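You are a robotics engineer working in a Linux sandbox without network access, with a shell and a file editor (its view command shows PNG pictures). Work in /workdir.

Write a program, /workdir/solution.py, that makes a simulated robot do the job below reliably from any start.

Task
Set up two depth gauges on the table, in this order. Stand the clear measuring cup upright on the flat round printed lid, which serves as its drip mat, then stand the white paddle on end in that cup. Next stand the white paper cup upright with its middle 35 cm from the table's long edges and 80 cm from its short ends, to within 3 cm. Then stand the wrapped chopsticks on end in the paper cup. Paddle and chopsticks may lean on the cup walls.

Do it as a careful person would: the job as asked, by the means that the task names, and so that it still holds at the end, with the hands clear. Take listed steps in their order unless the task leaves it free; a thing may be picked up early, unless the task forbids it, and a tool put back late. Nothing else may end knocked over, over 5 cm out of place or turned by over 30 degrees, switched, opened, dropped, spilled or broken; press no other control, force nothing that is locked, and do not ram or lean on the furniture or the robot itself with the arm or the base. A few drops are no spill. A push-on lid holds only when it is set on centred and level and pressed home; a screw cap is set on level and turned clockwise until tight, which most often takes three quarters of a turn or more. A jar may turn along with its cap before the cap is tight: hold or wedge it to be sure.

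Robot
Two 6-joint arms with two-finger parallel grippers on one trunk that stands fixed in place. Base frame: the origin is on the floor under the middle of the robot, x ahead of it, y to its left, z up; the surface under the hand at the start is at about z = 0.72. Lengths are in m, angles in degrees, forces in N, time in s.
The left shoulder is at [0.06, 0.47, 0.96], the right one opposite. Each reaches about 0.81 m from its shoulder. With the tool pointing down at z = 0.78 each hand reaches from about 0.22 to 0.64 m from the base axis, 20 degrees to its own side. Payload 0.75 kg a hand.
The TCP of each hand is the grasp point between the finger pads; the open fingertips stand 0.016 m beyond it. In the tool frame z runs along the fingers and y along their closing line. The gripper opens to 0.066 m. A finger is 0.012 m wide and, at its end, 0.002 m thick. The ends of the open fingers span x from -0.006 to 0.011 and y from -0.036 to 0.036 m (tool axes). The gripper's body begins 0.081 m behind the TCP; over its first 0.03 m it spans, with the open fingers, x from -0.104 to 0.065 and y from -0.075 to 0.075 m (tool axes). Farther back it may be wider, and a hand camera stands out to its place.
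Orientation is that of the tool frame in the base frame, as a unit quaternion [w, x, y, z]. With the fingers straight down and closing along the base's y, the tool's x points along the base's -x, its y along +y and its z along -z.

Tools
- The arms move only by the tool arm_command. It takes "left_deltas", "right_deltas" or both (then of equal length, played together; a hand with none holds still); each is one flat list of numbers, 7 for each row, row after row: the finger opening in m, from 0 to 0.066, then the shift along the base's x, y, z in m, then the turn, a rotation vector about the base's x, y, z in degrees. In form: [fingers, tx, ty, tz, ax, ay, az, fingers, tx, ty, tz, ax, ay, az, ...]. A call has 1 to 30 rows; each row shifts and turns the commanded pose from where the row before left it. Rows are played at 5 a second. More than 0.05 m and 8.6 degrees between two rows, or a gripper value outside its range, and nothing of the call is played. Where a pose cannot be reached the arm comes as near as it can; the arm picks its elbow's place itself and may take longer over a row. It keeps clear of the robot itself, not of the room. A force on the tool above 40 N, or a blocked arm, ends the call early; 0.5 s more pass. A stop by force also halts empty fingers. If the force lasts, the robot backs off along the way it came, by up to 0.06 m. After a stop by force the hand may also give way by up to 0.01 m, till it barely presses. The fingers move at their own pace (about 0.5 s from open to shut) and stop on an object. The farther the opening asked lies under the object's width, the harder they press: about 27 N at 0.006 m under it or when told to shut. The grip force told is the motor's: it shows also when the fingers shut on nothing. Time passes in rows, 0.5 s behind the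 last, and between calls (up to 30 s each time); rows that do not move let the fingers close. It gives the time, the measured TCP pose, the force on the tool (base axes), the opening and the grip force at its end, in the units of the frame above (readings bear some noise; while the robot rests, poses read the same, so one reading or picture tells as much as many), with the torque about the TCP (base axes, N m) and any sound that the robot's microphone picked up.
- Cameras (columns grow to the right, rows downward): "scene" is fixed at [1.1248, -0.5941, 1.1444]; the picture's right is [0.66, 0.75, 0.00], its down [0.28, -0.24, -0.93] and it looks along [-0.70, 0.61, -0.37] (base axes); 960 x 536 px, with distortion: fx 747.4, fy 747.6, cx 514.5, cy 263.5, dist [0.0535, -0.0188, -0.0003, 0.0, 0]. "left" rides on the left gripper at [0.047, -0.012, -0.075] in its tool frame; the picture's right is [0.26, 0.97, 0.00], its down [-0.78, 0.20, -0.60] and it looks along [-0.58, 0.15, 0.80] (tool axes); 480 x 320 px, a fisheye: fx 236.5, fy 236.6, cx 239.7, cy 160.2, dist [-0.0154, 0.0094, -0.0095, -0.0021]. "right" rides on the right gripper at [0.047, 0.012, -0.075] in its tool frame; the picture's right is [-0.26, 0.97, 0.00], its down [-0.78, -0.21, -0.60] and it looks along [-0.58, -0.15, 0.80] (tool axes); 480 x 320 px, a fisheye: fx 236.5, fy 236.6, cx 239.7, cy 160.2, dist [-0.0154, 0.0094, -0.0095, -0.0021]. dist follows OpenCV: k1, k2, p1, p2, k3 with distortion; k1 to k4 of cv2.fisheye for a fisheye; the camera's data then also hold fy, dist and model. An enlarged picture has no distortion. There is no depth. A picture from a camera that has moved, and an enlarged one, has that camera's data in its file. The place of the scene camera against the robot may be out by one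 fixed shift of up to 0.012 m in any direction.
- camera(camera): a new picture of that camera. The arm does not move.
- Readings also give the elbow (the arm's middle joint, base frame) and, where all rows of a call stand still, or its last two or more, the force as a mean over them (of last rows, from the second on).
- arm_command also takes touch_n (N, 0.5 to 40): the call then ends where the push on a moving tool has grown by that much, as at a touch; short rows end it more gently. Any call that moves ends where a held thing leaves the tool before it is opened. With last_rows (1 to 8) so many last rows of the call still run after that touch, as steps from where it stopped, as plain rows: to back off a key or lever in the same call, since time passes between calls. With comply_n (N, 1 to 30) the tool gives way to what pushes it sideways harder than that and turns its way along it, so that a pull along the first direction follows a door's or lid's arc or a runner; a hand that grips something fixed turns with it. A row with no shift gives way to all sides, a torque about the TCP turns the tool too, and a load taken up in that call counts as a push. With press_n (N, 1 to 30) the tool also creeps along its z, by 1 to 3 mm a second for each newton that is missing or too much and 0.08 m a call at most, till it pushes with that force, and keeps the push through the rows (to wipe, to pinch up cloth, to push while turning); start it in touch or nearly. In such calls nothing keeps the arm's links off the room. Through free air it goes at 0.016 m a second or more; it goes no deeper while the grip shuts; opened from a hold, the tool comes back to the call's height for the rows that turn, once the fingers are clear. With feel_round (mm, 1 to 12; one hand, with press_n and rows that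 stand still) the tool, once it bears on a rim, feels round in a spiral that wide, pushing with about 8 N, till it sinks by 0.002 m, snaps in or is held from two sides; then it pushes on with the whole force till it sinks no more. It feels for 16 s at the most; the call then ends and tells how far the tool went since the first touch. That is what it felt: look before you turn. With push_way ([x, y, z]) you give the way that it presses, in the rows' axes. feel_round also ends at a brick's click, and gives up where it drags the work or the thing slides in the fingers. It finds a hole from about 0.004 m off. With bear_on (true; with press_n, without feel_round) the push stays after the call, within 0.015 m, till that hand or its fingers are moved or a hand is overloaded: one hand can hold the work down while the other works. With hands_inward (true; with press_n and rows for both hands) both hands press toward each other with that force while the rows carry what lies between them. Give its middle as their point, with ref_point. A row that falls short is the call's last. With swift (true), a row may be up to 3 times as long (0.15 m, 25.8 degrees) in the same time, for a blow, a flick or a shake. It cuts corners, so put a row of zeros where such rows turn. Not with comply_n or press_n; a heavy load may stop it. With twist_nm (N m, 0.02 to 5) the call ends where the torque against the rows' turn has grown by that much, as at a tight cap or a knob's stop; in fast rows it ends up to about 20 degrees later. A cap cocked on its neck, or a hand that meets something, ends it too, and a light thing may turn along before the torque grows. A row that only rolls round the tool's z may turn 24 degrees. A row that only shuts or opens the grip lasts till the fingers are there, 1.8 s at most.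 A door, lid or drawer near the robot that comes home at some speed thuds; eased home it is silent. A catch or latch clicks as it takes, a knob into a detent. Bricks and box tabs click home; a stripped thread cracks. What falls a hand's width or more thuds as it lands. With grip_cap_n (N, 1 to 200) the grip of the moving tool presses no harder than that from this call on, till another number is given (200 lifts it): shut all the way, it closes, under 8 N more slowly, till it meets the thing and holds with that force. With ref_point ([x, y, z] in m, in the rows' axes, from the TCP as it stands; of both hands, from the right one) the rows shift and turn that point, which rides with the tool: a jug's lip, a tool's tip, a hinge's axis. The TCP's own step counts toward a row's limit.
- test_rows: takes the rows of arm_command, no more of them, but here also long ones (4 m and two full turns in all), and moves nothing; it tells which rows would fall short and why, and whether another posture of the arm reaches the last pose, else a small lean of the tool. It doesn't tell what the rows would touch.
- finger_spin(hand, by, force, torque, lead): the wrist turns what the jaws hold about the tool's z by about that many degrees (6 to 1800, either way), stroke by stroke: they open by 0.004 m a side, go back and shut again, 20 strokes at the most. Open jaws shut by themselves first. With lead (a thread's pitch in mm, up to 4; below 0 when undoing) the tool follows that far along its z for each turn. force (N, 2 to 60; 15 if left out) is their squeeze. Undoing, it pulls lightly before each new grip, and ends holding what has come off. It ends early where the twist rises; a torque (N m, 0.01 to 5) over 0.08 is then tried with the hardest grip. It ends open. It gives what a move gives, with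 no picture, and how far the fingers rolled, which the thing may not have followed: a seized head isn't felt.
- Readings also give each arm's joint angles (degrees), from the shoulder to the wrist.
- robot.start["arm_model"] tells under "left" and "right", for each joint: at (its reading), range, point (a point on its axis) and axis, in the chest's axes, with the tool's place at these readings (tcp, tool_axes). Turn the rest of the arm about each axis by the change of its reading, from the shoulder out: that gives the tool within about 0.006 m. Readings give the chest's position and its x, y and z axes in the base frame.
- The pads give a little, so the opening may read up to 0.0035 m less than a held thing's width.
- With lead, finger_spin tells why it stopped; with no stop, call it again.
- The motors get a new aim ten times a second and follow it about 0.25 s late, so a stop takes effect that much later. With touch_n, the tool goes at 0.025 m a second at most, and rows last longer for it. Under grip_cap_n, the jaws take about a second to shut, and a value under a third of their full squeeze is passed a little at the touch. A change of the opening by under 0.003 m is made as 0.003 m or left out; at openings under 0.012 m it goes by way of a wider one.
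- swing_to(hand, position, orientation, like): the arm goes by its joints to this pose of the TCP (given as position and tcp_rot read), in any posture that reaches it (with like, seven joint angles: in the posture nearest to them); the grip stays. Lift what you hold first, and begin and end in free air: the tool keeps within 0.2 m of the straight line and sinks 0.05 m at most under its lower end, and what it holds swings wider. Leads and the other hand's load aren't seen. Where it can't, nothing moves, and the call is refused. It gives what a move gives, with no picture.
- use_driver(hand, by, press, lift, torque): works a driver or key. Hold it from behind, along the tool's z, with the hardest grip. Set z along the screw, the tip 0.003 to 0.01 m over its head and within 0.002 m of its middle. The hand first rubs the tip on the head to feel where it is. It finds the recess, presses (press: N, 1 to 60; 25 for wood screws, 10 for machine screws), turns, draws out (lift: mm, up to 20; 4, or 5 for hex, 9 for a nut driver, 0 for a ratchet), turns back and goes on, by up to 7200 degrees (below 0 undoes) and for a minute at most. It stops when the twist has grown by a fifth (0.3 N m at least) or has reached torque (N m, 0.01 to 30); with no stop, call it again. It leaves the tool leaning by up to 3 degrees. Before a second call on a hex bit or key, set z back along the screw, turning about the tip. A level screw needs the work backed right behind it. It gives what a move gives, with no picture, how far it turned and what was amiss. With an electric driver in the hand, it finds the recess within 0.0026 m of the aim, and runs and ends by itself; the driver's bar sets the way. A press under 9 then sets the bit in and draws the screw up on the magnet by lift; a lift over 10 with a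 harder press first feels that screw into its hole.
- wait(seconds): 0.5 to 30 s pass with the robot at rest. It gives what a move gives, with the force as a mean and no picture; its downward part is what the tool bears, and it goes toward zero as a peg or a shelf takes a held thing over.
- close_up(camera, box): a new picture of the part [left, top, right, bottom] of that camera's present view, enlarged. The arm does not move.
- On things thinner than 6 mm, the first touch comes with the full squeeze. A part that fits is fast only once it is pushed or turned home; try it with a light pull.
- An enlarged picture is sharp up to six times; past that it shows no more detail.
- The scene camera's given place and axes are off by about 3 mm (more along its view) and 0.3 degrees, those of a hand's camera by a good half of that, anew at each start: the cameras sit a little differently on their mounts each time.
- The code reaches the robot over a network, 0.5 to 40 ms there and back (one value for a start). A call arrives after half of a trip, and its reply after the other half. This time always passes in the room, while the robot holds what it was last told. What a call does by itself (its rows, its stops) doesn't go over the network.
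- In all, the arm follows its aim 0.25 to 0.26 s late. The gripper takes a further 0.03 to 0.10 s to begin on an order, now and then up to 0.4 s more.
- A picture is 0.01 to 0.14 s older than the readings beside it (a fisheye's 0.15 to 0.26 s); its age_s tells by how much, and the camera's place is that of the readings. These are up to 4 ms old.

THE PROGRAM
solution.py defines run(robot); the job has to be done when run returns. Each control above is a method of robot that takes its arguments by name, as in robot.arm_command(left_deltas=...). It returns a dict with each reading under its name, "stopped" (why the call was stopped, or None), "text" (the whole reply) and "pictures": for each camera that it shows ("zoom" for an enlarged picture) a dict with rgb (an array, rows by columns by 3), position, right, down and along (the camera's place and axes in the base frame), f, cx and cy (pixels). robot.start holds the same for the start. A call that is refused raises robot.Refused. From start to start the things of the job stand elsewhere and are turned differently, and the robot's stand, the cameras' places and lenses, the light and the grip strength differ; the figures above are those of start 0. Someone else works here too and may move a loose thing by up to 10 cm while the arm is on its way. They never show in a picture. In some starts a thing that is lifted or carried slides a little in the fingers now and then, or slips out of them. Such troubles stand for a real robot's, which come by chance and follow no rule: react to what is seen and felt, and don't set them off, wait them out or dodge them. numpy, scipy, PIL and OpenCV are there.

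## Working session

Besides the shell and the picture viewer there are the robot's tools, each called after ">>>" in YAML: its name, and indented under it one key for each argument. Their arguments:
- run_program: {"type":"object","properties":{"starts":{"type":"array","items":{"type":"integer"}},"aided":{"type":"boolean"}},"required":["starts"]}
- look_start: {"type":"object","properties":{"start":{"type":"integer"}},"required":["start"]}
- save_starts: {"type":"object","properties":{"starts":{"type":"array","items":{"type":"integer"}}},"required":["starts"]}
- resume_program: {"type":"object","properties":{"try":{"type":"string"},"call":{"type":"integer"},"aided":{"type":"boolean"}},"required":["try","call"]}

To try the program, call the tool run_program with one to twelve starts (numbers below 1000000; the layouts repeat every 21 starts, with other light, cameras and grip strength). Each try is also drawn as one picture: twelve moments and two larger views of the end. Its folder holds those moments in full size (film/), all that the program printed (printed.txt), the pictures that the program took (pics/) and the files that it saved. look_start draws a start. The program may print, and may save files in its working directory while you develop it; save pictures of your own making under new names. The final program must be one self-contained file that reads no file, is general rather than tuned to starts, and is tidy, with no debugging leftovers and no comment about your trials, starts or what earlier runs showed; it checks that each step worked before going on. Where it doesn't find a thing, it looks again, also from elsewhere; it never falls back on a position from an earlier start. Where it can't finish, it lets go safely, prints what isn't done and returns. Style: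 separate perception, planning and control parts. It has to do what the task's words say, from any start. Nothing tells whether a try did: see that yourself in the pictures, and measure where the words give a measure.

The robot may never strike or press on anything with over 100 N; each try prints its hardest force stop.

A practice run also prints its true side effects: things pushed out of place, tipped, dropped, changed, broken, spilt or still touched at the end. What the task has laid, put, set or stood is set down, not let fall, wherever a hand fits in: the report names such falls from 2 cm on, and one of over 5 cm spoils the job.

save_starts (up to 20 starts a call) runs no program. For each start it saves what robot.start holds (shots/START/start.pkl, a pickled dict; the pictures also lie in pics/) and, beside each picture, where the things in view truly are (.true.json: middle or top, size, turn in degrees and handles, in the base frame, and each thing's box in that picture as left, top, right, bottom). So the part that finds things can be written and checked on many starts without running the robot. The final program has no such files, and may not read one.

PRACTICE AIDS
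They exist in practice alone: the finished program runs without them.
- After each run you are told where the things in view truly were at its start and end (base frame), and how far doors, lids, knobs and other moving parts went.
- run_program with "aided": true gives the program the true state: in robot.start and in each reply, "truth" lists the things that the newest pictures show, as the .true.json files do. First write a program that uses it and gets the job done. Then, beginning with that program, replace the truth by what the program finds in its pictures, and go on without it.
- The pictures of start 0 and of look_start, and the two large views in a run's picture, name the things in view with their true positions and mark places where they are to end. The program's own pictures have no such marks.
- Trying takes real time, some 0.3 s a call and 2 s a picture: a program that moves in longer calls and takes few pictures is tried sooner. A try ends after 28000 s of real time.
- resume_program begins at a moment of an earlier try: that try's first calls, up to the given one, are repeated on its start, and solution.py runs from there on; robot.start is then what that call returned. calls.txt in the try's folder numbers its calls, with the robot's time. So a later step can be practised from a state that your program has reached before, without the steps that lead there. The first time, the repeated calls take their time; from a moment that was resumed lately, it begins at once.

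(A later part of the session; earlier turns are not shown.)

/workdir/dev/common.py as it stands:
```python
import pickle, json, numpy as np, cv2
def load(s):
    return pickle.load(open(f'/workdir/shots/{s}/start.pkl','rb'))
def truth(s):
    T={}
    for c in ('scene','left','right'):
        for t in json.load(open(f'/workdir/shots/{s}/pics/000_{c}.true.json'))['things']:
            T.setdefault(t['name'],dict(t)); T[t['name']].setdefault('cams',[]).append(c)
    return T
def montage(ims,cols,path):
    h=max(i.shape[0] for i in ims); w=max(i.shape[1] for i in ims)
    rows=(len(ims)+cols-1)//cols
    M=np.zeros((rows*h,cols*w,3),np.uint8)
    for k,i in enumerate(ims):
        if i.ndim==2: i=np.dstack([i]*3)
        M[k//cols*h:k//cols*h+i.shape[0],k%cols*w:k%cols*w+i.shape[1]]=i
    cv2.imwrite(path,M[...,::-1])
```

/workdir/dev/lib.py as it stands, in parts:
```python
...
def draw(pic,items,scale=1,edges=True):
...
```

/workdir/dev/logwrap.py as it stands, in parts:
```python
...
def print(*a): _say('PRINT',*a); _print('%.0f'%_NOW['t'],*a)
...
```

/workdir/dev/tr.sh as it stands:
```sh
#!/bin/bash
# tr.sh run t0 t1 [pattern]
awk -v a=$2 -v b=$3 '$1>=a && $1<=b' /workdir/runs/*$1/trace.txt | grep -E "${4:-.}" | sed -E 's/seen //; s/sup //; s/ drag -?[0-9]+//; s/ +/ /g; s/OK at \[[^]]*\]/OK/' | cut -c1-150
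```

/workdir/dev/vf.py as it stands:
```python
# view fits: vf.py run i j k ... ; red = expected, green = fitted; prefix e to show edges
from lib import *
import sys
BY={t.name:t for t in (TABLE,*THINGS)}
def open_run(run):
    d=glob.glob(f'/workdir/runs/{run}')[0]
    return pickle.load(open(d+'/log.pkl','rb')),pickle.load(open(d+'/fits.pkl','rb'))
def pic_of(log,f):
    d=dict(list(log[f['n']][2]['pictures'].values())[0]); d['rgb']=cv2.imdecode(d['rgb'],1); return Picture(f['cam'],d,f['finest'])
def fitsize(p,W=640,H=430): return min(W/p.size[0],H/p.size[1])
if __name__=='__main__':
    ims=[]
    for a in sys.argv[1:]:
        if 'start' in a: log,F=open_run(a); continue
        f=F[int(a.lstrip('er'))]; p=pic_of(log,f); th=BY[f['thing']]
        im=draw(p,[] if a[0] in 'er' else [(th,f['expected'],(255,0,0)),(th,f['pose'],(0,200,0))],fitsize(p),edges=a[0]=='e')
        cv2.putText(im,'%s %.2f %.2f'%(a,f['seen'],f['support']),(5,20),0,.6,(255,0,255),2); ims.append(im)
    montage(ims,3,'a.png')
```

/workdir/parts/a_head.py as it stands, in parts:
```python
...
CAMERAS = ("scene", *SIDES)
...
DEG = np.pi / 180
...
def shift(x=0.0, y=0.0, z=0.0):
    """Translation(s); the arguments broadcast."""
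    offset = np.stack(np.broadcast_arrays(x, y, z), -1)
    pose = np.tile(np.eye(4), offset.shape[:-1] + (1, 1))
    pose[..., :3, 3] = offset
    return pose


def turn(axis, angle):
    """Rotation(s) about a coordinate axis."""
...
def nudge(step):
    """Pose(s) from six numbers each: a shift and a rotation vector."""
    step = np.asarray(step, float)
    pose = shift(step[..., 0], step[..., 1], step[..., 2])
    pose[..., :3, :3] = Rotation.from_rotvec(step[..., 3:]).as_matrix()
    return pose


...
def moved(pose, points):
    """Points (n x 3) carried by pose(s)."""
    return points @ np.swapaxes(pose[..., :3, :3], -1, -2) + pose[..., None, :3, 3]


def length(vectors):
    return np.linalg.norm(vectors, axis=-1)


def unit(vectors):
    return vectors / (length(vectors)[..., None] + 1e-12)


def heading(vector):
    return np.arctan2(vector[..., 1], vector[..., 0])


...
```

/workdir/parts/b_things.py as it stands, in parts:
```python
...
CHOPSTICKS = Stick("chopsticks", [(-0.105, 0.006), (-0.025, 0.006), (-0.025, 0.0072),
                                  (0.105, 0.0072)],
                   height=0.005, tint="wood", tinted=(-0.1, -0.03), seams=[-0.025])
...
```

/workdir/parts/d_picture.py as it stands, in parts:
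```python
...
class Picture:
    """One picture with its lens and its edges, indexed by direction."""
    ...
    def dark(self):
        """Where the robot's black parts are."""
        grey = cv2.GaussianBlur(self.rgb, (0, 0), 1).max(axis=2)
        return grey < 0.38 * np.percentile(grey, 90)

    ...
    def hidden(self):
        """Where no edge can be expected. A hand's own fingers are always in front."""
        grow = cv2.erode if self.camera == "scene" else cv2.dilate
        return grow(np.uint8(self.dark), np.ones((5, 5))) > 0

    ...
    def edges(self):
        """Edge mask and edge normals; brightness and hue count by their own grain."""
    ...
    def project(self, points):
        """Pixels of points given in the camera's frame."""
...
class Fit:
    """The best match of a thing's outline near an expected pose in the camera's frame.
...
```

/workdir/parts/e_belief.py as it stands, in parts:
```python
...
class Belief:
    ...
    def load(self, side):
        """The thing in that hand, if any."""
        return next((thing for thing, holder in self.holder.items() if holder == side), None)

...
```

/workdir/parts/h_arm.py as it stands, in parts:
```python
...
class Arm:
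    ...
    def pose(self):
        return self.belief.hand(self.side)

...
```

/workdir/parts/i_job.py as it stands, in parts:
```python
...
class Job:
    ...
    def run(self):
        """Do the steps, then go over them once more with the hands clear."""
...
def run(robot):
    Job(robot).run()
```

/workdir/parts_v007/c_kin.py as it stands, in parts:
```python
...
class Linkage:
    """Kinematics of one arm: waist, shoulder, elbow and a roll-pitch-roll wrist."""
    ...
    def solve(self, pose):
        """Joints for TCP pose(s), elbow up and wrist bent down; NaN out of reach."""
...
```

View /workdir/dev/a.png

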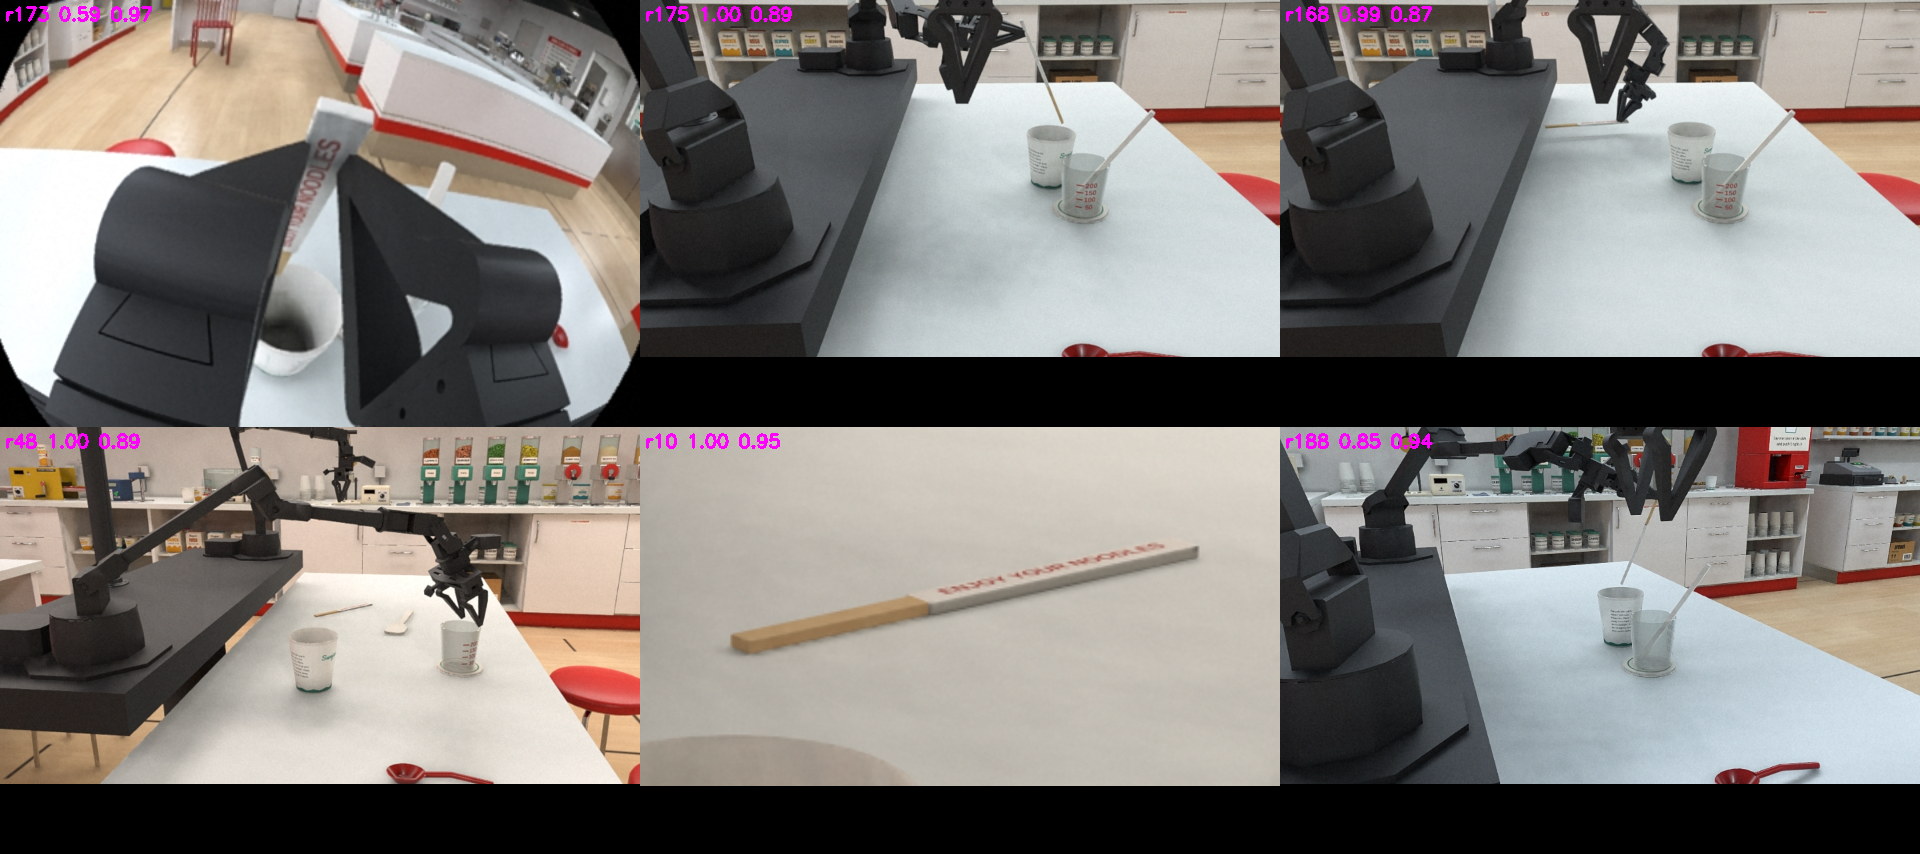

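```bash
cd /workdir/dev && cp -r ../parts ../parts_v010 && cat > bench.py <<'E'
from vf import *
import collections,multiprocessing as mp,time
OPT={}
def match_edges2(picture,index,hidden,poses,points,tangents):
    pixels = picture.project(moved(poses, points))
    along = picture.project(moved(poses, points + 1e-4 * tangents)) - pixels
    stretch = length(along) + 1e-12
    normals = along[..., ::-1] * [1, -1] / stretch[..., None]
    bins = np.round(heading(normals) * picture.BINS / np.pi).astype(int) % picture.BINS
    cells, inside = picture.cells(pixels)
    way = index[(bins, *cells)] - pixels
    return pixels, normals, np.sum(way * normals, -1), length(way), (inside & ~hidden[cells]), stretch, cells
class Fit2(Fit):
    def __init__(s,picture,thing,expected,*a,**k):
        s.thing=thing; s.norm=None; Fit.__init__(s,picture,thing,expected,*a,**k)
        r=match_edges2(s.picture,s.index,s.hidden,s.pose[None],s.points,s.tangents); w=r[5]**OPT.get('pow',1); s.seen=(r[4]*w).sum()/w.sum()
    def _match(s,steps):
        *r,vis,stretch,s.cells=match_edges2(s.picture,s.index,s.hidden,s.expected@nudge(steps),s.points,s.tangents)
        stretch=stretch**OPT.get('pow',1)
        if s.norm is None: s.norm=stretch[0].mean()
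        n=stretch.mean(-1,keepdims=True)
        if OPT.get('abs')==1: n=s.norm
        if OPT.get('abs')==2: n=np.maximum(s.norm,n)
        return (*r,vis*stretch/n)
    def _merit(s,steps,gaps,visible,tolerance):
        base=0.35
        if OPT.get('clut'): base=0.25+OPT['clut']*s.picture.clutter[s.cells]
        agreement = visible * (np.exp(-(gaps / tolerance) ** 2) - base)
        surprise = np.einsum("ki,ij,kj->k", steps, s.prior, steps)
        m=agreement.sum(1) / max(visible.sum(1).max(), 1) - OPT.get('sur',0.003) * surprise
        if OPT.get('tint') and s.thing is CHOPSTICKS:
            c,ins=s.picture.cells(s.picture.project(moved(s.expected@nudge(steps),s.thing.tinted)))
            m=m-OPT['tint']*((ins&~s.hidden[c]&~s.picture.dark[c])*(1-s.picture.wood[c])).mean(-1)
        return m
def accept(g): return g.seen>=.3 and g.support>=.6 and g.surprise<=25
def dist(p,th,A,B):
    if th.is_round: pts=np.array([[0,0,0],[0,0,th.height]])
    else: pts=np.array([[-th.half_length,0,0],[th.half_length,0,0]])
    a,b=moved(A,pts),moved(B,pts)
    return (length(unit(a)-unit(b))*length(b)).max()
def cases(run):
    log,F=open_run(run); rng=np.random.default_rng(1); out=[]
    for i,f in enumerate(F):
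        if f['thing']=='table' or not f['ok']: continue
        th=BY[f['thing']]; f=dict(f,i=i)
        if run.endswith('107') and th is CHOPSTICKS and i>=189:
            if i!=189: continue
            f['pose']=f['expected']
        elif run.endswith('107') and i>340: continue
        if not th.is_round and not f['held'] and f['spread'][3,3]>(10*DEG)**2: continue
        if f['surprise']>12 : continue
        f['kind']=('held ' if f['held'] else 'rest ')+f['thing'][:4]
        keep=1 if f['held'] and not th.is_round else .3 if f['held'] else .25 if not th.is_round else .12
        if rng.random()<keep: out.append(f)
    return log,out
def work(run):
    log,cs=cases(run); res=[]; n=None
    white={}
    for c in CAMERAS:
        d=dict(log[0][2]['pictures'][c]); d['rgb']=cv2.imdecode(d['rgb'],1); q=Picture(c,d); white[c]=np.median(np.log(q.rgb[q.top]+8),0)
    for f in cs:
        if not any(k in f['kind'] for k in KINDS): continue
        if f['n']!=n:
            p=pic_of(log,f); n=f['n']; p.clutter=cv2.blur(np.float32(p.edges[0]),(15,15))
            L=np.log(cv2.GaussianBlur(p.rgb,(0,0),.7)+8)-white[f['cam']]
            p.wood=cv2.dilate(np.uint8(L[...,0]-L[...,2]>.13),np.ones((5,5)))
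        th=BY[f['thing']]; cov=np.unpackbits(f['covered'])[:p.size.prod()].reshape(p.size[::-1])>0
        rng=np.random.default_rng(f['i'])
        a=rng.uniform(0,6.28); r=rng.uniform(.04,.1)
        tests={'same':f['expected'],'pert':f['pose']@np.linalg.inv(nudge(rng.multivariate_normal(np.zeros(6),f['spread'])))}
        if not f['held']: tests['gone']=f['pose']@shift(r*np.cos(a),r*np.sin(a))@turn(Z,rng.normal(0,.3))
        for name,opt in VARS.items():
            OPT.clear(); OPT.update(opt)
            for t,E in tests.items():
                g=Fit2(p,th,E,f['spread'],cov,guesses=opt.get('g',700)); d=dist(p,th,g.pose,f['pose'])
                res.append((name,f['kind'],t,'miss' if not accept(g) else 'wrong' if d>.012 else 'ok',run,f['i'],f['cam'][0]+('w' if p.lens else 'z'),d,g.seen,g.support,g.surprise,E,g.pose))
    return res
VARS=eval(sys.argv[1]); KINDS=sys.argv[2].split(',') if len(sys.argv)>2 else ['']
if __name__=='__main__':
    cv2.setNumThreads(1)
    runs=[os.path.basename(d) for d in sorted(glob.glob('/workdir/runs/009*')+glob.glob('/workdir/runs/010*'))]
    res=sum(mp.Pool(2).map(work,runs,1),[]); pickle.dump(res,open('/tmp/bench.pkl','wb'))
    C=collections.Counter(r[:4] for r in res)
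    for k in sorted({r[1] for r in res}):
        print(k,'n',sum(C[list(VARS)[0],k,'same',o] for o in ('ok','miss','wrong')))
        for v in VARS: print('   %-10s'%v,*['%s miss %d wrong %d |'%(t,C[v,k,t,'miss'],C[v,k,t,'wrong']) for t in ('same','pert','gone')])
E
time OMP_NUM_THREADS=1 OPENBLAS_NUM_THREADS=1 python3 bench.py "dict(old={},abs1=dict(abs=1),abs2=dict(abs=2),clut=dict(abs=1,clut=1),tint=dict(abs=1,tint=.2),all=dict(abs=1,tint=.2,clut=1,sur=.005),pow=dict(abs=1,tint=.2,clut=1,sur=.005,pow=.5))" "held chop,held padd"
```

```text
held chop n 69
   old        same miss 0 wrong 1 | pert miss 0 wrong 6 | gone miss 0 wrong 0 |
   abs1       same miss 0 wrong 2 | pert miss 0 wrong 6 | gone miss 0 wrong 0 |
   abs2       same miss 0 wrong 0 | pert miss 0 wrong 4 | gone miss 0 wrong 0 |
   clut       same miss 1 wrong 2 | pert miss 0 wrong 5 | gone miss 0 wrong 0 |
   tint       same miss 1 wrong 1 | pert miss 0 wrong 4 | gone miss 0 wrong 0 |
   all        same miss 2 wrong 1 | pert miss 0 wrong 6 | gone miss 0 wrong 0 |
   pow        same miss 1 wrong 1 | pert miss 3 wrong 5 | gone miss 0 wrong 0 |
held padd n 144
   old        same miss 0 wrong 0 | pert miss 3 wrong 2 | gone miss 0 wrong 0 |
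   abs1       same miss 0 wrong 3 | pert miss 3 wrong 3 | gone miss 0 wrong 0 |
   abs2       same miss 0 wrong 1 | pert miss 2 wrong 3 | gone miss 0 wrong 0 |
   clut       same miss 0 wrong 2 | pert miss 2 wrong 3 | gone miss 0 wrong 0 |
   tint       same miss 0 wrong 3 | pert miss 3 wrong 3 | gone miss 0 wrong 0 |
   all        same miss 0 wrong 2 | pert miss 2 wrong 4 | gone miss 0 wrong 0 |
   pow        same miss 0 wrong 3 | pert miss 1 wrong 3 | gone miss 0 wrong 0 |
real	1m58.694s
user	3m52.204s
sys	0m1.437s
```

```bash
cd /workdir/dev && cat > vb.py <<'E'
from vf import *
res=pickle.load(open('/tmp/bench.pkl','rb')); sel=eval('lambda r:'+sys.argv[1]); ims=[]; cur=None
for r in res:
    if not sel(r): continue
    print(*r[:7],'d %.0f seen %.2f sup %.2f sur %.0f'%(r[7]*1000,*r[8:11]))
    if len(ims)<12:
        if cur!=r[4]: cur=r[4]; log,F=open_run(cur)
        f=F[r[5]]; p=pic_of(log,f); th=BY[f['thing']]
        px=np.vstack([p.project(moved(P,th.body)) for P in (f['pose'],r[11],r[12])]); px=np.clip(px,0,p.size)
        lo=np.maximum(px.min(0)-25,0).astype(int); hi=np.minimum(px.max(0)+25,p.size).astype(int); sc=min(480/(hi-lo)[0],360/(hi-lo)[1],4)
        im=draw(p,[(th,r[11],(255,0,0)),(th,r[12],(0,200,0))],sc,edges=len(sys.argv)>2)[int(lo[1]*sc):int(hi[1]*sc),int(lo[0]*sc):int(hi[0]*sc)].copy()
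        cv2.putText(im,'%s %d %s'%(r[4][-3:],r[5],r[2]),(5,20),0,.6,(255,0,255),2); ims.append(im)
if ims: montage(ims,4,'a.png')
E
python3 vb.py "r[0]=='abs2' and r[3]!='ok'"
```

```text
abs2 held padd pert wrong 009_start101 111 rw d 23 seen 0.72 sup 0.62 sur 2
abs2 held padd same wrong 009_start101 118 sw d 15 seen 0.68 sup 0.68 sur 1
abs2 held chop pert wrong 009_start103 199 lw d 12 seen 0.44 sup 0.72 sur 4
abs2 held chop pert wrong 009_start103 200 sw d 25 seen 1.00 sup 0.69 sur 8
abs2 held padd pert miss 010_start105 66 sw d 1 seen 0.93 sup 0.58 sur 5
abs2 held chop pert wrong 010_start107 183 lw d 18 seen 0.89 sup 0.64 sur 10
abs2 held padd pert miss 010_start109 69 sw d 9 seen 0.85 sup 0.51 sur 9
abs2 held padd pert wrong 010_start111 60 sw d 16 seen 0.93 sup 0.64 sur 3
abs2 held padd pert wrong 010_start111 87 sw d 36 seen 0.68 sup 0.69 sur 2
abs2 held chop pert wrong 010_start111 221 lw d 19 seen 0.51 sup 0.72 sur 4
```

View /workdir/dev/a.png

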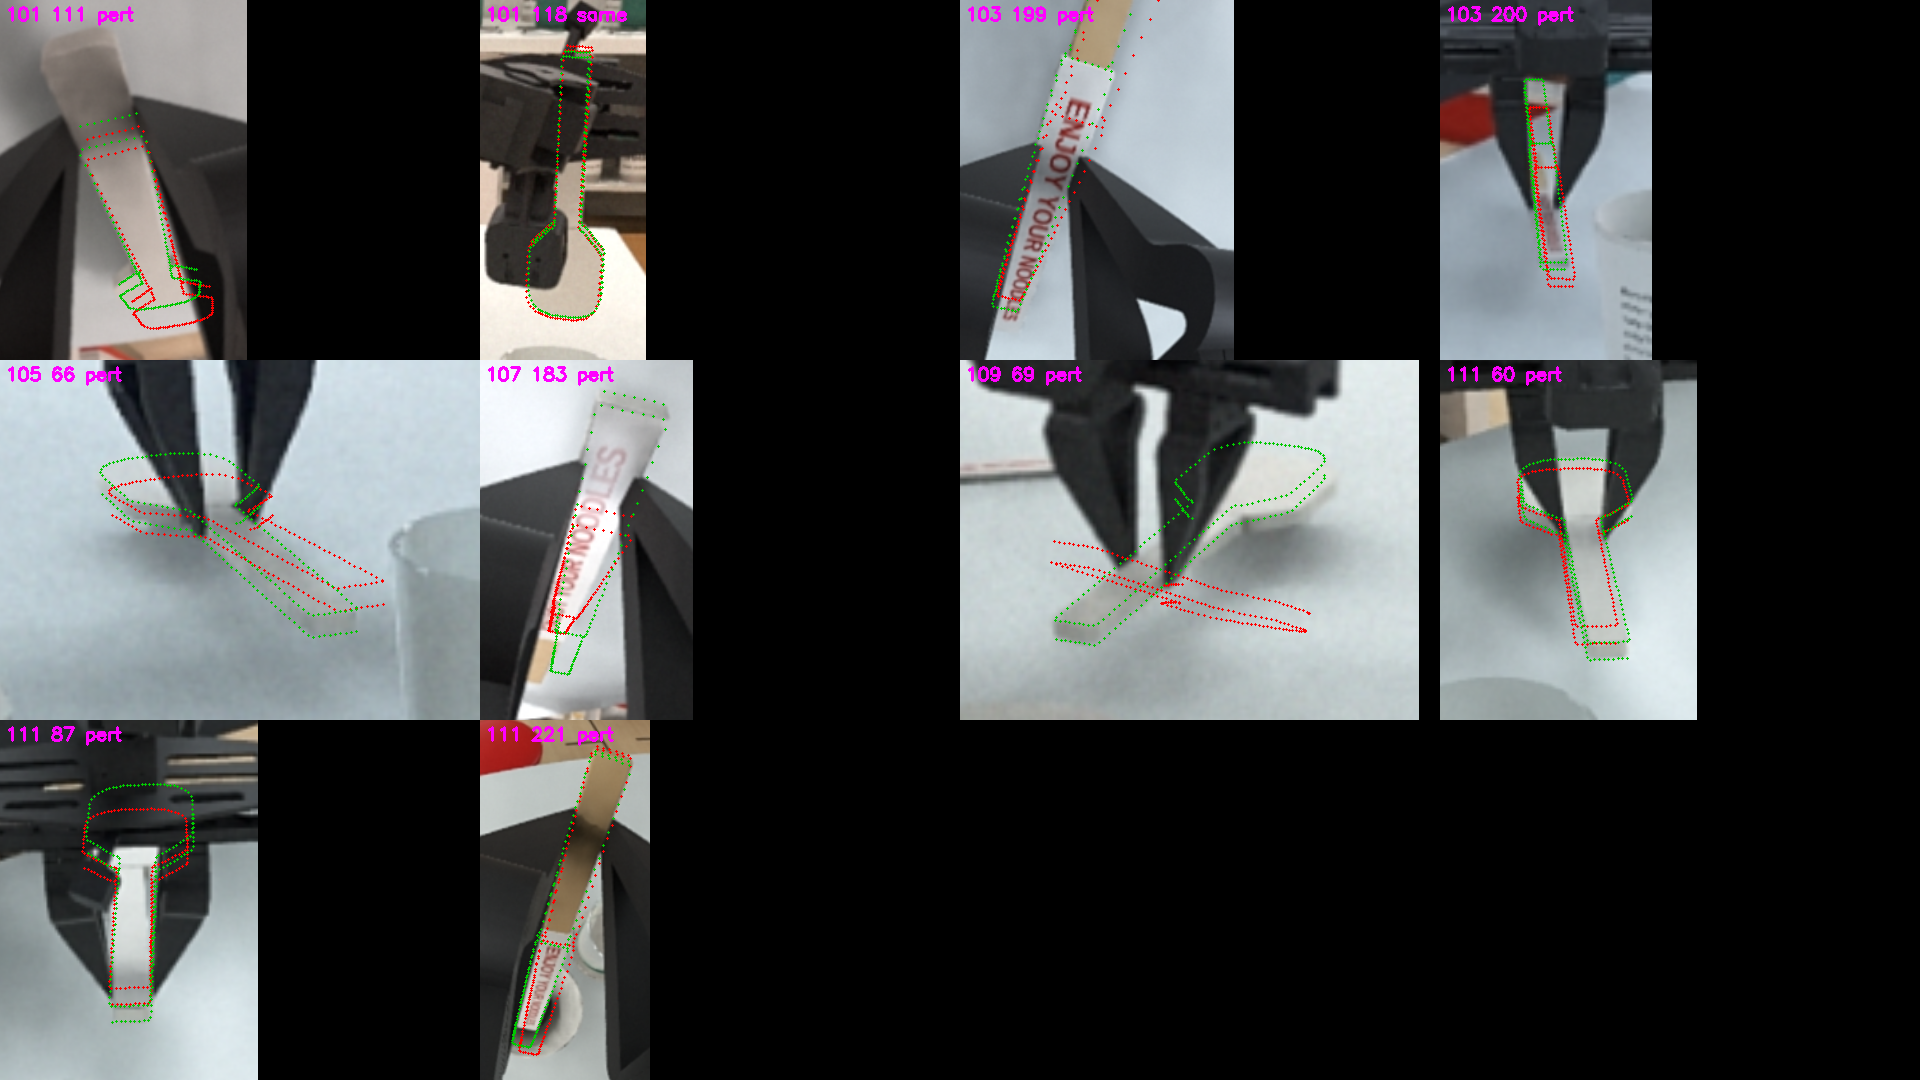

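```bash
cd /workdir/dev && time OMP_NUM_THREADS=1 OPENBLAS_NUM_THREADS=1 python3 bench.py "dict(old={},abs2=dict(abs=2),tint=dict(abs=2,tint=.15,g=1400),clut=dict(abs=2,clut=1,sur=.005))"; cat > an5.py <<'E'
import pickle,numpy as np,sys
res=pickle.load(open('/tmp/bench.pkl','rb'))
for k in sorted({r[1] for r in res}):
    R=[r for r in res if r[1]==k and r[0]==sys.argv[1]]
    print(k,'ok sup pct',np.round(np.percentile([r[9] for r in R if r[2]=='pert' and r[3]=='ok'],[2,10,25,50]),2),'wrong',*['%s%s:%.2f/%.2f/%.0f'%(r[2][0],r[6],r[8],r[9],r[10]) for r in R if r[3]=='wrong'])
E
python3 an5.py abs2
```

```text
held chop n 69
   old        same miss 0 wrong 1 | pert miss 0 wrong 6 | gone miss 0 wrong 0 |
   abs2       same miss 0 wrong 0 | pert miss 0 wrong 4 | gone miss 0 wrong 0 |
   tint       same miss 1 wrong 0 | pert miss 0 wrong 2 | gone miss 0 wrong 0 |
   clut       same miss 1 wrong 0 | pert miss 0 wrong 4 | gone miss 0 wrong 0 |
held meas n 17
   old        same miss 0 wrong 0 | pert miss 0 wrong 0 | gone miss 0 wrong 0 |
   abs2       same miss 0 wrong 0 | pert miss 0 wrong 0 | gone miss 0 wrong 0 |
   tint       same miss 0 wrong 0 | pert miss 0 wrong 0 | gone miss 0 wrong 0 |
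   clut       same miss 0 wrong 0 | pert miss 0 wrong 0 | gone miss 0 wrong 0 |
held padd n 144
   old        same miss 0 wrong 0 | pert miss 3 wrong 2 | gone miss 0 wrong 0 |
   abs2       same miss 0 wrong 1 | pert miss 2 wrong 3 | gone miss 0 wrong 0 |
   tint       same miss 0 wrong 1 | pert miss 2 wrong 4 | gone miss 0 wrong 0 |
   clut       same miss 0 wrong 2 | pert miss 2 wrong 3 | gone miss 0 wrong 0 |
held pape n 23
   old        same miss 0 wrong 0 | pert miss 0 wrong 0 | gone miss 0 wrong 0 |
   abs2       same miss 0 wrong 0 | pert miss 0 wrong 0 | gone miss 0 wrong 0 |
   tint       same miss 0 wrong 0 | pert miss 0 wrong 0 | gone miss 0 wrong 0 |
   clut       same miss 0 wrong 0 | pert miss 0 wrong 0 | gone miss 0 wrong 0 |
rest chop n 41
   old        same miss 0 wrong 0 | pert miss 1 wrong 2 | gone miss 33 wrong 5 |
   abs2       same miss 0 wrong 0 | pert miss 1 wrong 1 | gone miss 33 wrong 5 |
   tint       same miss 0 wrong 0 | pert miss 1 wrong 1 | gone miss 34 wrong 5 |
   clut       same miss 0 wrong 0 | pert miss 1 wrong 1 | gone miss 33 wrong 5 |
rest lid n 25
   old        same miss 0 wrong 0 | pert miss 1 wrong 0 | gone miss 24 wrong 1 |
   abs2       same miss 0 wrong 0 | pert miss 1 wrong 0 | gone miss 24 wrong 1 |
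   tint       same miss 1 wrong 0 | pert miss 1 wrong 0 | gone miss 23 wrong 1 |
   clut       same miss 1 wrong 0 | pert miss 1 wrong 0 | gone miss 24 wrong 1 |
rest meas n 21
   old        same miss 0 wrong 0 | pert miss 0 wrong 0 | gone miss 20 wrong 0 |
   abs2       same miss 0 wrong 0 | pert miss 0 wrong 0 | gone miss 20 wrong 0 |
   tint       same miss 0 wrong 0 | pert miss 0 wrong 0 | gone miss 20 wrong 0 |
   clut       same miss 0 wrong 0 | pert miss 0 wrong 0 | gone miss 20 wrong 0 |
rest padd n 42
   old        same miss 0 wrong 0 | pert miss 0 wrong 0 | gone miss 35 wrong 2 |
   abs2       same miss 0 wrong 0 | pert miss 0 wrong 0 | gone miss 35 wrong 2 |
   tint       same miss 0 wrong 0 | pert miss 0 wrong 0 | gone miss 35 wrong 0 |
   clut       same miss 0 wrong 0 | pert miss 0 wrong 0 | gone miss 36 wrong 2 |
rest pape n 26
   old        same miss 0 wrong 0 | pert miss 0 wrong 0 | gone miss 26 wrong 0 |
   abs2       same miss 0 wrong 0 | pert miss 0 wrong 0 | gone miss 26 wrong 0 |
   tint       same miss 0 wrong 0 | pert miss 0 wrong 0 | gone miss 26 wrong 0 |
   clut       same miss 0 wrong 0 | pert miss 0 wrong 0 | gone miss 26 wrong 0 |
held chop ok sup pct [0.73 0.76 0.83 0.88] wrong plw:0.44/0.72/4 psw:1.00/0.69/8 plw:0.89/0.64/10 plw:0.51/0.72/4
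held meas ok sup pct [0.73 0.78 0.79 0.82] wrong
held padd ok sup pct [0.65 0.7  0.78 0.85] wrong prw:0.72/0.62/2 ssw:0.68/0.68/1 psw:0.93/0.64/3 psw:0.68/0.69/2
held pape ok sup pct [0.74 0.76 0.86 0.93] wrong
rest chop ok sup pct [0.67 0.79 0.83 0.91] wrong glw:0.55/0.79/13 glw:1.00/0.63/13 gsw:1.00/0.66/23 glw:0.39/0.64/5 psw:0.68/1.00/2 gsw:0.68/1.00/0
rest lid ok sup pct [0.61 0.78 0.84 0.89] wrong gsw:0.71/0.61/17
rest meas ok sup pct [0.7  0.76 0.78 0.83] wrong
rest padd ok sup pct [0.72 0.87 0.92 0.93] wrong gsw:1.00/0.67/19 gsw:0.99/0.70/18
rest pape ok sup pct [0.81 0.85 0.89 0.93] wrong
real	3m1.995s
user	5m45.901s
sys	0m2.481s
```

```bash
cd /workdir/dev && ./tr.sh 010_start111 125 150 "move|fingers|PLA|PICK|PRINT|LIFT|padd"; ./tr.sh 010_start105 60 400 "PRINT"; cat t_plan.py
```

```text
 125.0 #75 move r to [0.413 -0.054 0.796] q [45 53 59 12 74 -105] off [-1.8 -3.8 -13.4] 1.8deg F [-6 -8 4] w 0.0657
 125.0 #76 fit74 rw paddle 1.00 0.89 sur 1 tint 1.00 [-1 -1 -2 -0 -0 0] OK yaw 147 elev 0.0 err [2.9 -0.9 -0.6] tilt 0.0/0
 125.0 #77 fit75 sw paddle 0.70 0.86 sur 0 tint 0.92 [-0 0 -0 -0 0 0] OK yaw 147 elev 0.0 err [3.0 -0.9 -0.6] tilt 0.0/0
 128.5 #78 move r to [0.414 -0.054 0.761] q [45 55 60 13 69 -106] off [-1.8 0.6 -1.1] 0.5deg F [3 4 5] w 0.0657
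 128.5 #79 fit78 rw paddle 0.97 0.92 sur 0 tint 1.00 [-1 -0 0 0 -0 -0] OK yaw 147 elev 0.0 err [3.2 -1.1 -0.5] tilt 0.0/0
 128.5 #80 fit79 sw paddle 0.53 0.84 sur 0 tint 0.83 [-1 0 -0 -0 0 1] OK yaw 147 elev 0.0 err [3.4 -1.2 -0.5] tilt 0.0/0
 131.7 #81 move r to [0.414 -0.054 0.743] q [45 57 60 13 67 -106] off [0.9 0.2 0.6] 0.5deg F [3 4 4] w 0.0436
 133.1 #82 move r to [0.414 -0.054 0.741] q [45 57 60 13 67 -106] off [-0.7 -1.7 -1.4] 0.5deg F [-10 -9 4] w 0.0436
 134.4 #83 move r to [0.414 -0.054 0.736] q [45 58 59 13 67 -106] off [0.1 -0.7 0.8] 0.2deg F [-15 -15 7] w 0.0432
 135.8 #84 move r to [0.414 -0.054 0.734] q [45 58 59 13 67 -106] off [0.8 0.5 3.1] 0.1deg F [4 4 12] w 0.0449
 137.1 #85 fingers r 0 -> 0.0168 33.4
 139.0 #86 move r to [0.416 -0.053 0.767] q [45 55 60 13 69 -105] off [-1.3 -2.5 -7.5] 0.8deg F [15 15 -9] w 0.0168
 140.6 #87 move r to [0.416 -0.053 0.767] q [45 55 59 13 70 -106] off [0.0 1.8 -1.2] 0.4deg F [-1 -1 -8] w 0.0168
 140.6 #88 fit82 rw paddle 0.80 0.84 sur 1 tint 1.00 [1 -1 -2 -0 -1 -0] OK yaw 147 elev 1.1 err [2.4 -0.3 -2.2] tilt 1.2/1
 140.6 #89 fit83 sw paddle 0.76 0.65 sur 2 tint 0.75 [-4 1 -16 -0 11 0] LOOSE OK yaw 148 elev -9.5 err [4.7 -3.2 -18.1] tilt 9.5/1
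 140.6 #89 PLACE
 140.6 #89 PRINT Setback: there is no clear way for the right hand.
 140.6 #89 LIFT_CLEAR
 144.4 #90 move r to [0.416 -0.051 0.798] q [45 52 58 13 73 -105] off [0.7 -0.0 0.3] 0.3deg F [-1 -1 -9] w 0.0168
 144.4 #91 fit87 sw paddle 0.77 0.70 sur 2 tint 0.92 [6 -0 5 0 -1 -0] LOOSE OK yaw 147 elev -8.5 err [0.5 -0.6 -13.4] tilt 8.5/1
 144.4 #91 PLACE
 148.9 #92 move r to [0.585 -0.195 1.039] q [41 40 47 -46 80 -107] off [4.3 8.4 -1.5] 2.2deg F [21 17 3] w 0.0168
 148.9 #93 fit92 rw paddle 0.78 0.83 sur 1 tint 0.08 [-4 0 11 -0 -9 -0] OK yaw 153 elev -59.8 err [3.1 -0.5 -1.3] tilt 59.8/60
 148.9 #95 fit95 sw paddle 1.00 0.95 sur 1 tint 1.00 [1 2 0 -0 -1 0] OK yaw 153 elev -59.3 err [2.4 -2.2 -2.9] tilt 59.3/60
 155.3 #97 PRINT Setback: there is no clear way for the right hand.
# planner + controller against a perfect kinematic robot, perception replaced by truth
from lib import *
import lib,sys,time
class Fake:
    class Refused(Exception): pass
    def __init__(s,st):
        s.start=st; s.L={k:Linkage(st,k) for k in SIDES}; s.T={k:s.L[k].tcp(s.L[k].read(st)) for k in SIDES}; s.w={k:.066 for k in SIDES}; s.t=0
    def arm_command(s,**kw):
        r={'stopped':None}
        for k in SIDES:
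            for row in np.reshape(kw.get(k+'_deltas',[]),(-1,7)):
                assert length(row[1:4])<.05 and length(row[4:])<8.6,row
                s.T[k][:3,3]+=row[1:4]; s.T[k][:3,:3]=Rotation.from_rotvec(row[4:]*DEG).as_matrix()@s.T[k][:3,:3]; s.w[k]=max(row[0],.015); s.t+=.2
            q=np.zeros(7); q[Linkage.USED]=s.L[k].solve(s.T[k])*s.L[k].signs/DEG
            r.update({k+'_joint angles':q,k+'_position':s.T[k][:3,3].copy(),k+'_gripper_width':s.w[k],k+'_contact_force':[0,0,0]})
        s.t+=.5
        return r
Arm.PLAY=np.zeros(6)
Eyes.look=lambda s,t,c:dict.fromkeys(t,Sight.SEEN)
Eyes.overview=lambda s,c:None
Job.survey=lambda s:0
Cup.grip_widths=(0,1)
Arm.touch_down=lambda s,pose,depth:s.glide(pose)
nm=Planner.next_move; bm=Planner._best_move; rt=Planner.route; bs=Planner.best_seat
def _bm(P,*a):
    c,m=bm(P,*a); costs.append(c); return c,m
def _nm(P,th,base):
    global out; costs.clear(); t=time.time(); m=nm(P,th,base); T=P.belief.pose(th)@m.reach
    out+=' | %s %s%s %s t%.0f'%(m.side[0],th.name[:3],'R' if m.seats.base is not base or len(m.seats.poses)==100 else '','/'.join('%.1f'%c for c in costs),np.arccos(-T[2,2])/DEG)
    sk=length(step_between(m.hold,m.reach)[3:])/DEG
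    if sk>1: out+=' sk%.0f'%sk
    return m
def _rt(P,side,pose):
    global worst,high
    w=rt(P,side,pose); W=np.vstack([P.belief.joints[side],w]); S=np.vstack([np.linspace(a,b,30) for a,b in zip(W,W[1:])])
    worst=min(worst,P.room(side,S).min()); ld=P.belief.load(side)
    if ld: high.append(int(1000*(moved(P.belief.hand(side,S)@np.linalg.inv(P.belief.grasp(ld)),ld.body)[...,2].min(1).max()-.72)))
    return w
Planner.next_move=_nm; Planner._best_move=_bm; Planner.route=_rt; costs=[]
jit=float(sys.argv[3]) if len(sys.argv)>3 else 0
for s in range(int(sys.argv[1]),int(sys.argv[2])):
    st=load(s%21); R=Fake(st); J=Job(R); out='%2d'%s; worst=1; high=[]; t=time.time(); rng=np.random.default_rng(s)
    P=true_poses(truth(s%21 if s%21!=1 else 22))
    if jit:
        th=THINGS[rng.integers(5)]
        while 1:
            a=rng.uniform(0,7); p=shift(jit*np.cos(a),jit*np.sin(a))@P[th]@turn(Z,rng.uniform(-.5,.5)); pts=moved(p,th.body)
            if min(length(p[:2,3]-[.06,y]) for y in (.47,-.47))<.7 and pts[:,0].min()>P[TABLE][0,3]-.34 and pts[:,0].min()>.19 and all(length(pts[:,None,:2]-moved(P[o],o.body)[:,:2]).min()>.03 and length(p[:2,3]-P[o][:2,3])>.08 for o in THINGS if o is not th) and (th is not LID or length(p[:2,3]-P[TABLE][:2,3])>.11): break
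        P[th]=p; out+=' '+th.name[:3]
    for th,p in P.items(): J.belief.assume(th,p,0)
    for k in SIDES:
        with suppress(Setback): J.overlook(k)
    J.run()
    print(out,'| room %.0f'%(worst*1000),high,'T %.0f cpu %.0f'%(R.t,time.time()-t),flush=True)
```

```bash
cd /workdir/dev && ./tr.sh 010_start105 150 166 "move|fingers|PLA|PICK|PRINT|LIFT|padd"; python3 - <<'E'
from lib import *
st=load(0); L=Linkage(st,'left'); print(L.crank/DEG,L.limits/DEG,L.upper*1000,L.fore*1000,L.tool*1000)
for x,y,z,t in ((.33,.55,1.03,0),(.33,.55,1.10,0),(.33,.55,1.14,0),(.30,.55,1.12,0),(.33,.55,1.14,10),(.28,.62,1.1,0)):
    print(x,y,z,t,L.solve(shift(x,y,z)@turn(Y,np.pi-t*DEG))/DEG)
for s in range(21):
    st=load(s); print(s,np.round(np.array(st['pictures']['scene']['position'])*100),end=';')
E
```

```text
 150.1 #92 fingers r 0 -> 0.017 29.7
 152.2 #93 move r to [0.504 -0.003 0.768] q [45 63 46 10 52 -41] off [-5.9 -5.5 -14.1] 1.8deg F [-0 -1 -9] w 0.0170
 153.8 #94 move r to [0.504 -0.003 0.768] q [45 63 43 10 53 -41] off [4.0 3.2 6.0] 0.8deg F [2 3 -7] w 0.0170
 155.3 #95 move r to [0.504 -0.004 0.768] q [45 63 45 10 51 -41] off [0.6 -0.0 -3.2] 0.3deg F [26 24 -9] w 0.0169
 155.3 #96 fit88 rw paddle 0.79 0.86 sur 0 tint 1.00 [0 -2 -1 -0 0 -1] OK yaw 77 elev 0.5 err [-0.1 2.8 -0.8] tilt 0.7/1
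 155.3 #97 fit89 sw paddle 1.00 0.72 sur 11 tint 0.00 [-13 -1 -31 3 18 -1] LOOSE OK yaw 76 elev -17.7 err [-1.2 -8.7 -32.0] tilt 17.8/1
 155.3 #97 PLACE
 155.3 #97 PRINT Setback: there is no clear way for the right hand.
 155.3 #97 LIFT_CLEAR
 159.6 #98 move r to [0.505 -0.004 0.828] q [45 59 42 8 60 -38] off [1.7 0.8 -0.7] 0.4deg F [1 1 -10] w 0.0169
 159.6 #99 fit93 sw paddle 0.70 0.53 sur 13 tint 0.00 [-4 -5 37 -0 -20 -4]
 159.6 #100 fit94 sz paddle 1.00 0.46 sur 0 tint 0.58 [6 0 5 -0 -3 0]
 159.6 #101 fit98 lw paddle 0.27 0.00 sur 0 tint 0.00 [-0 -0 0 0 -0 -0]
 159.6 #102 fit99 lz paddle 0.03 1.00 sur 1 tint 0.75 [-2 -2 16 0 -10 -0]
 159.6 #103 fit102 rw paddle 0.80 0.84 sur 8 tint 1.00 [4 3 32 -1 -18 1] LOOSE OK yaw 77 elev 0.3 err [-0.6 3.3 -1.7] tilt 1.3/1
 159.6 #103 PLACE
11.237374165815659 [[-175.0 -104.0    2.0 -175.0 -105.0 -175.0]
 [ 175.0   70.0  178.0  175.0  126.0  175.0]] 305.86049107395354 299.99428327886517 199.82667489602085
0.33 0.55 1.03 0 [ 16.5 -14.3 111.1  -0.0  83.2  16.5]
0.33 0.55 1.1 0 [ 16.5 -14.3  97.8  -0.0  96.6  16.5]
0.33 0.55 1.14 0 [ 16.5 -13.0  88.7  -0.0 104.3  16.5]
0.3 0.55 1.12 0 [ 18.4 -19.1  98.2  -0.0 100.9  18.4]
0.33 0.55 1.14 10 [ 18.8 -19.2  94.9  -3.2  94.7  18.2]
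0.28 0.62 1.1 0 [ 34.3 -17.2 100.4  -0.0  96.8  34.3]
0 [112.0 -59.0 114.0];1 [  76.0 -124.0  114.0];2 [  99.0   65.0  124.0];3 [ 133.0    2.0  121.0];4 [100.0 -71.0 109.0];5 [ 109.0   39.0  119.0];6 [ 80.0 -84.0 111.0];7 [109.0 -65.0 111.0];8 [ 72.0 -82.0 116.0];9 [  83.0   71.0  126.0];10 [ 124.0   18.0  121.0];11 [  24.0   90.0  110.0];12 [ 117.0    5.0  116.0];13 [ 84.0 -86.0 117.0];14 [101.0 -73.0 108.0];15 [  70.0 -110.0  125.0];16 [144.0 -43.0 119.0];17 [ 47.0 -82.0 110.0];18 [ 129.0   20.0  125.0];19 [ 102.0   49.0  121.0];20 [  7.0 -79.0 115.0];
```

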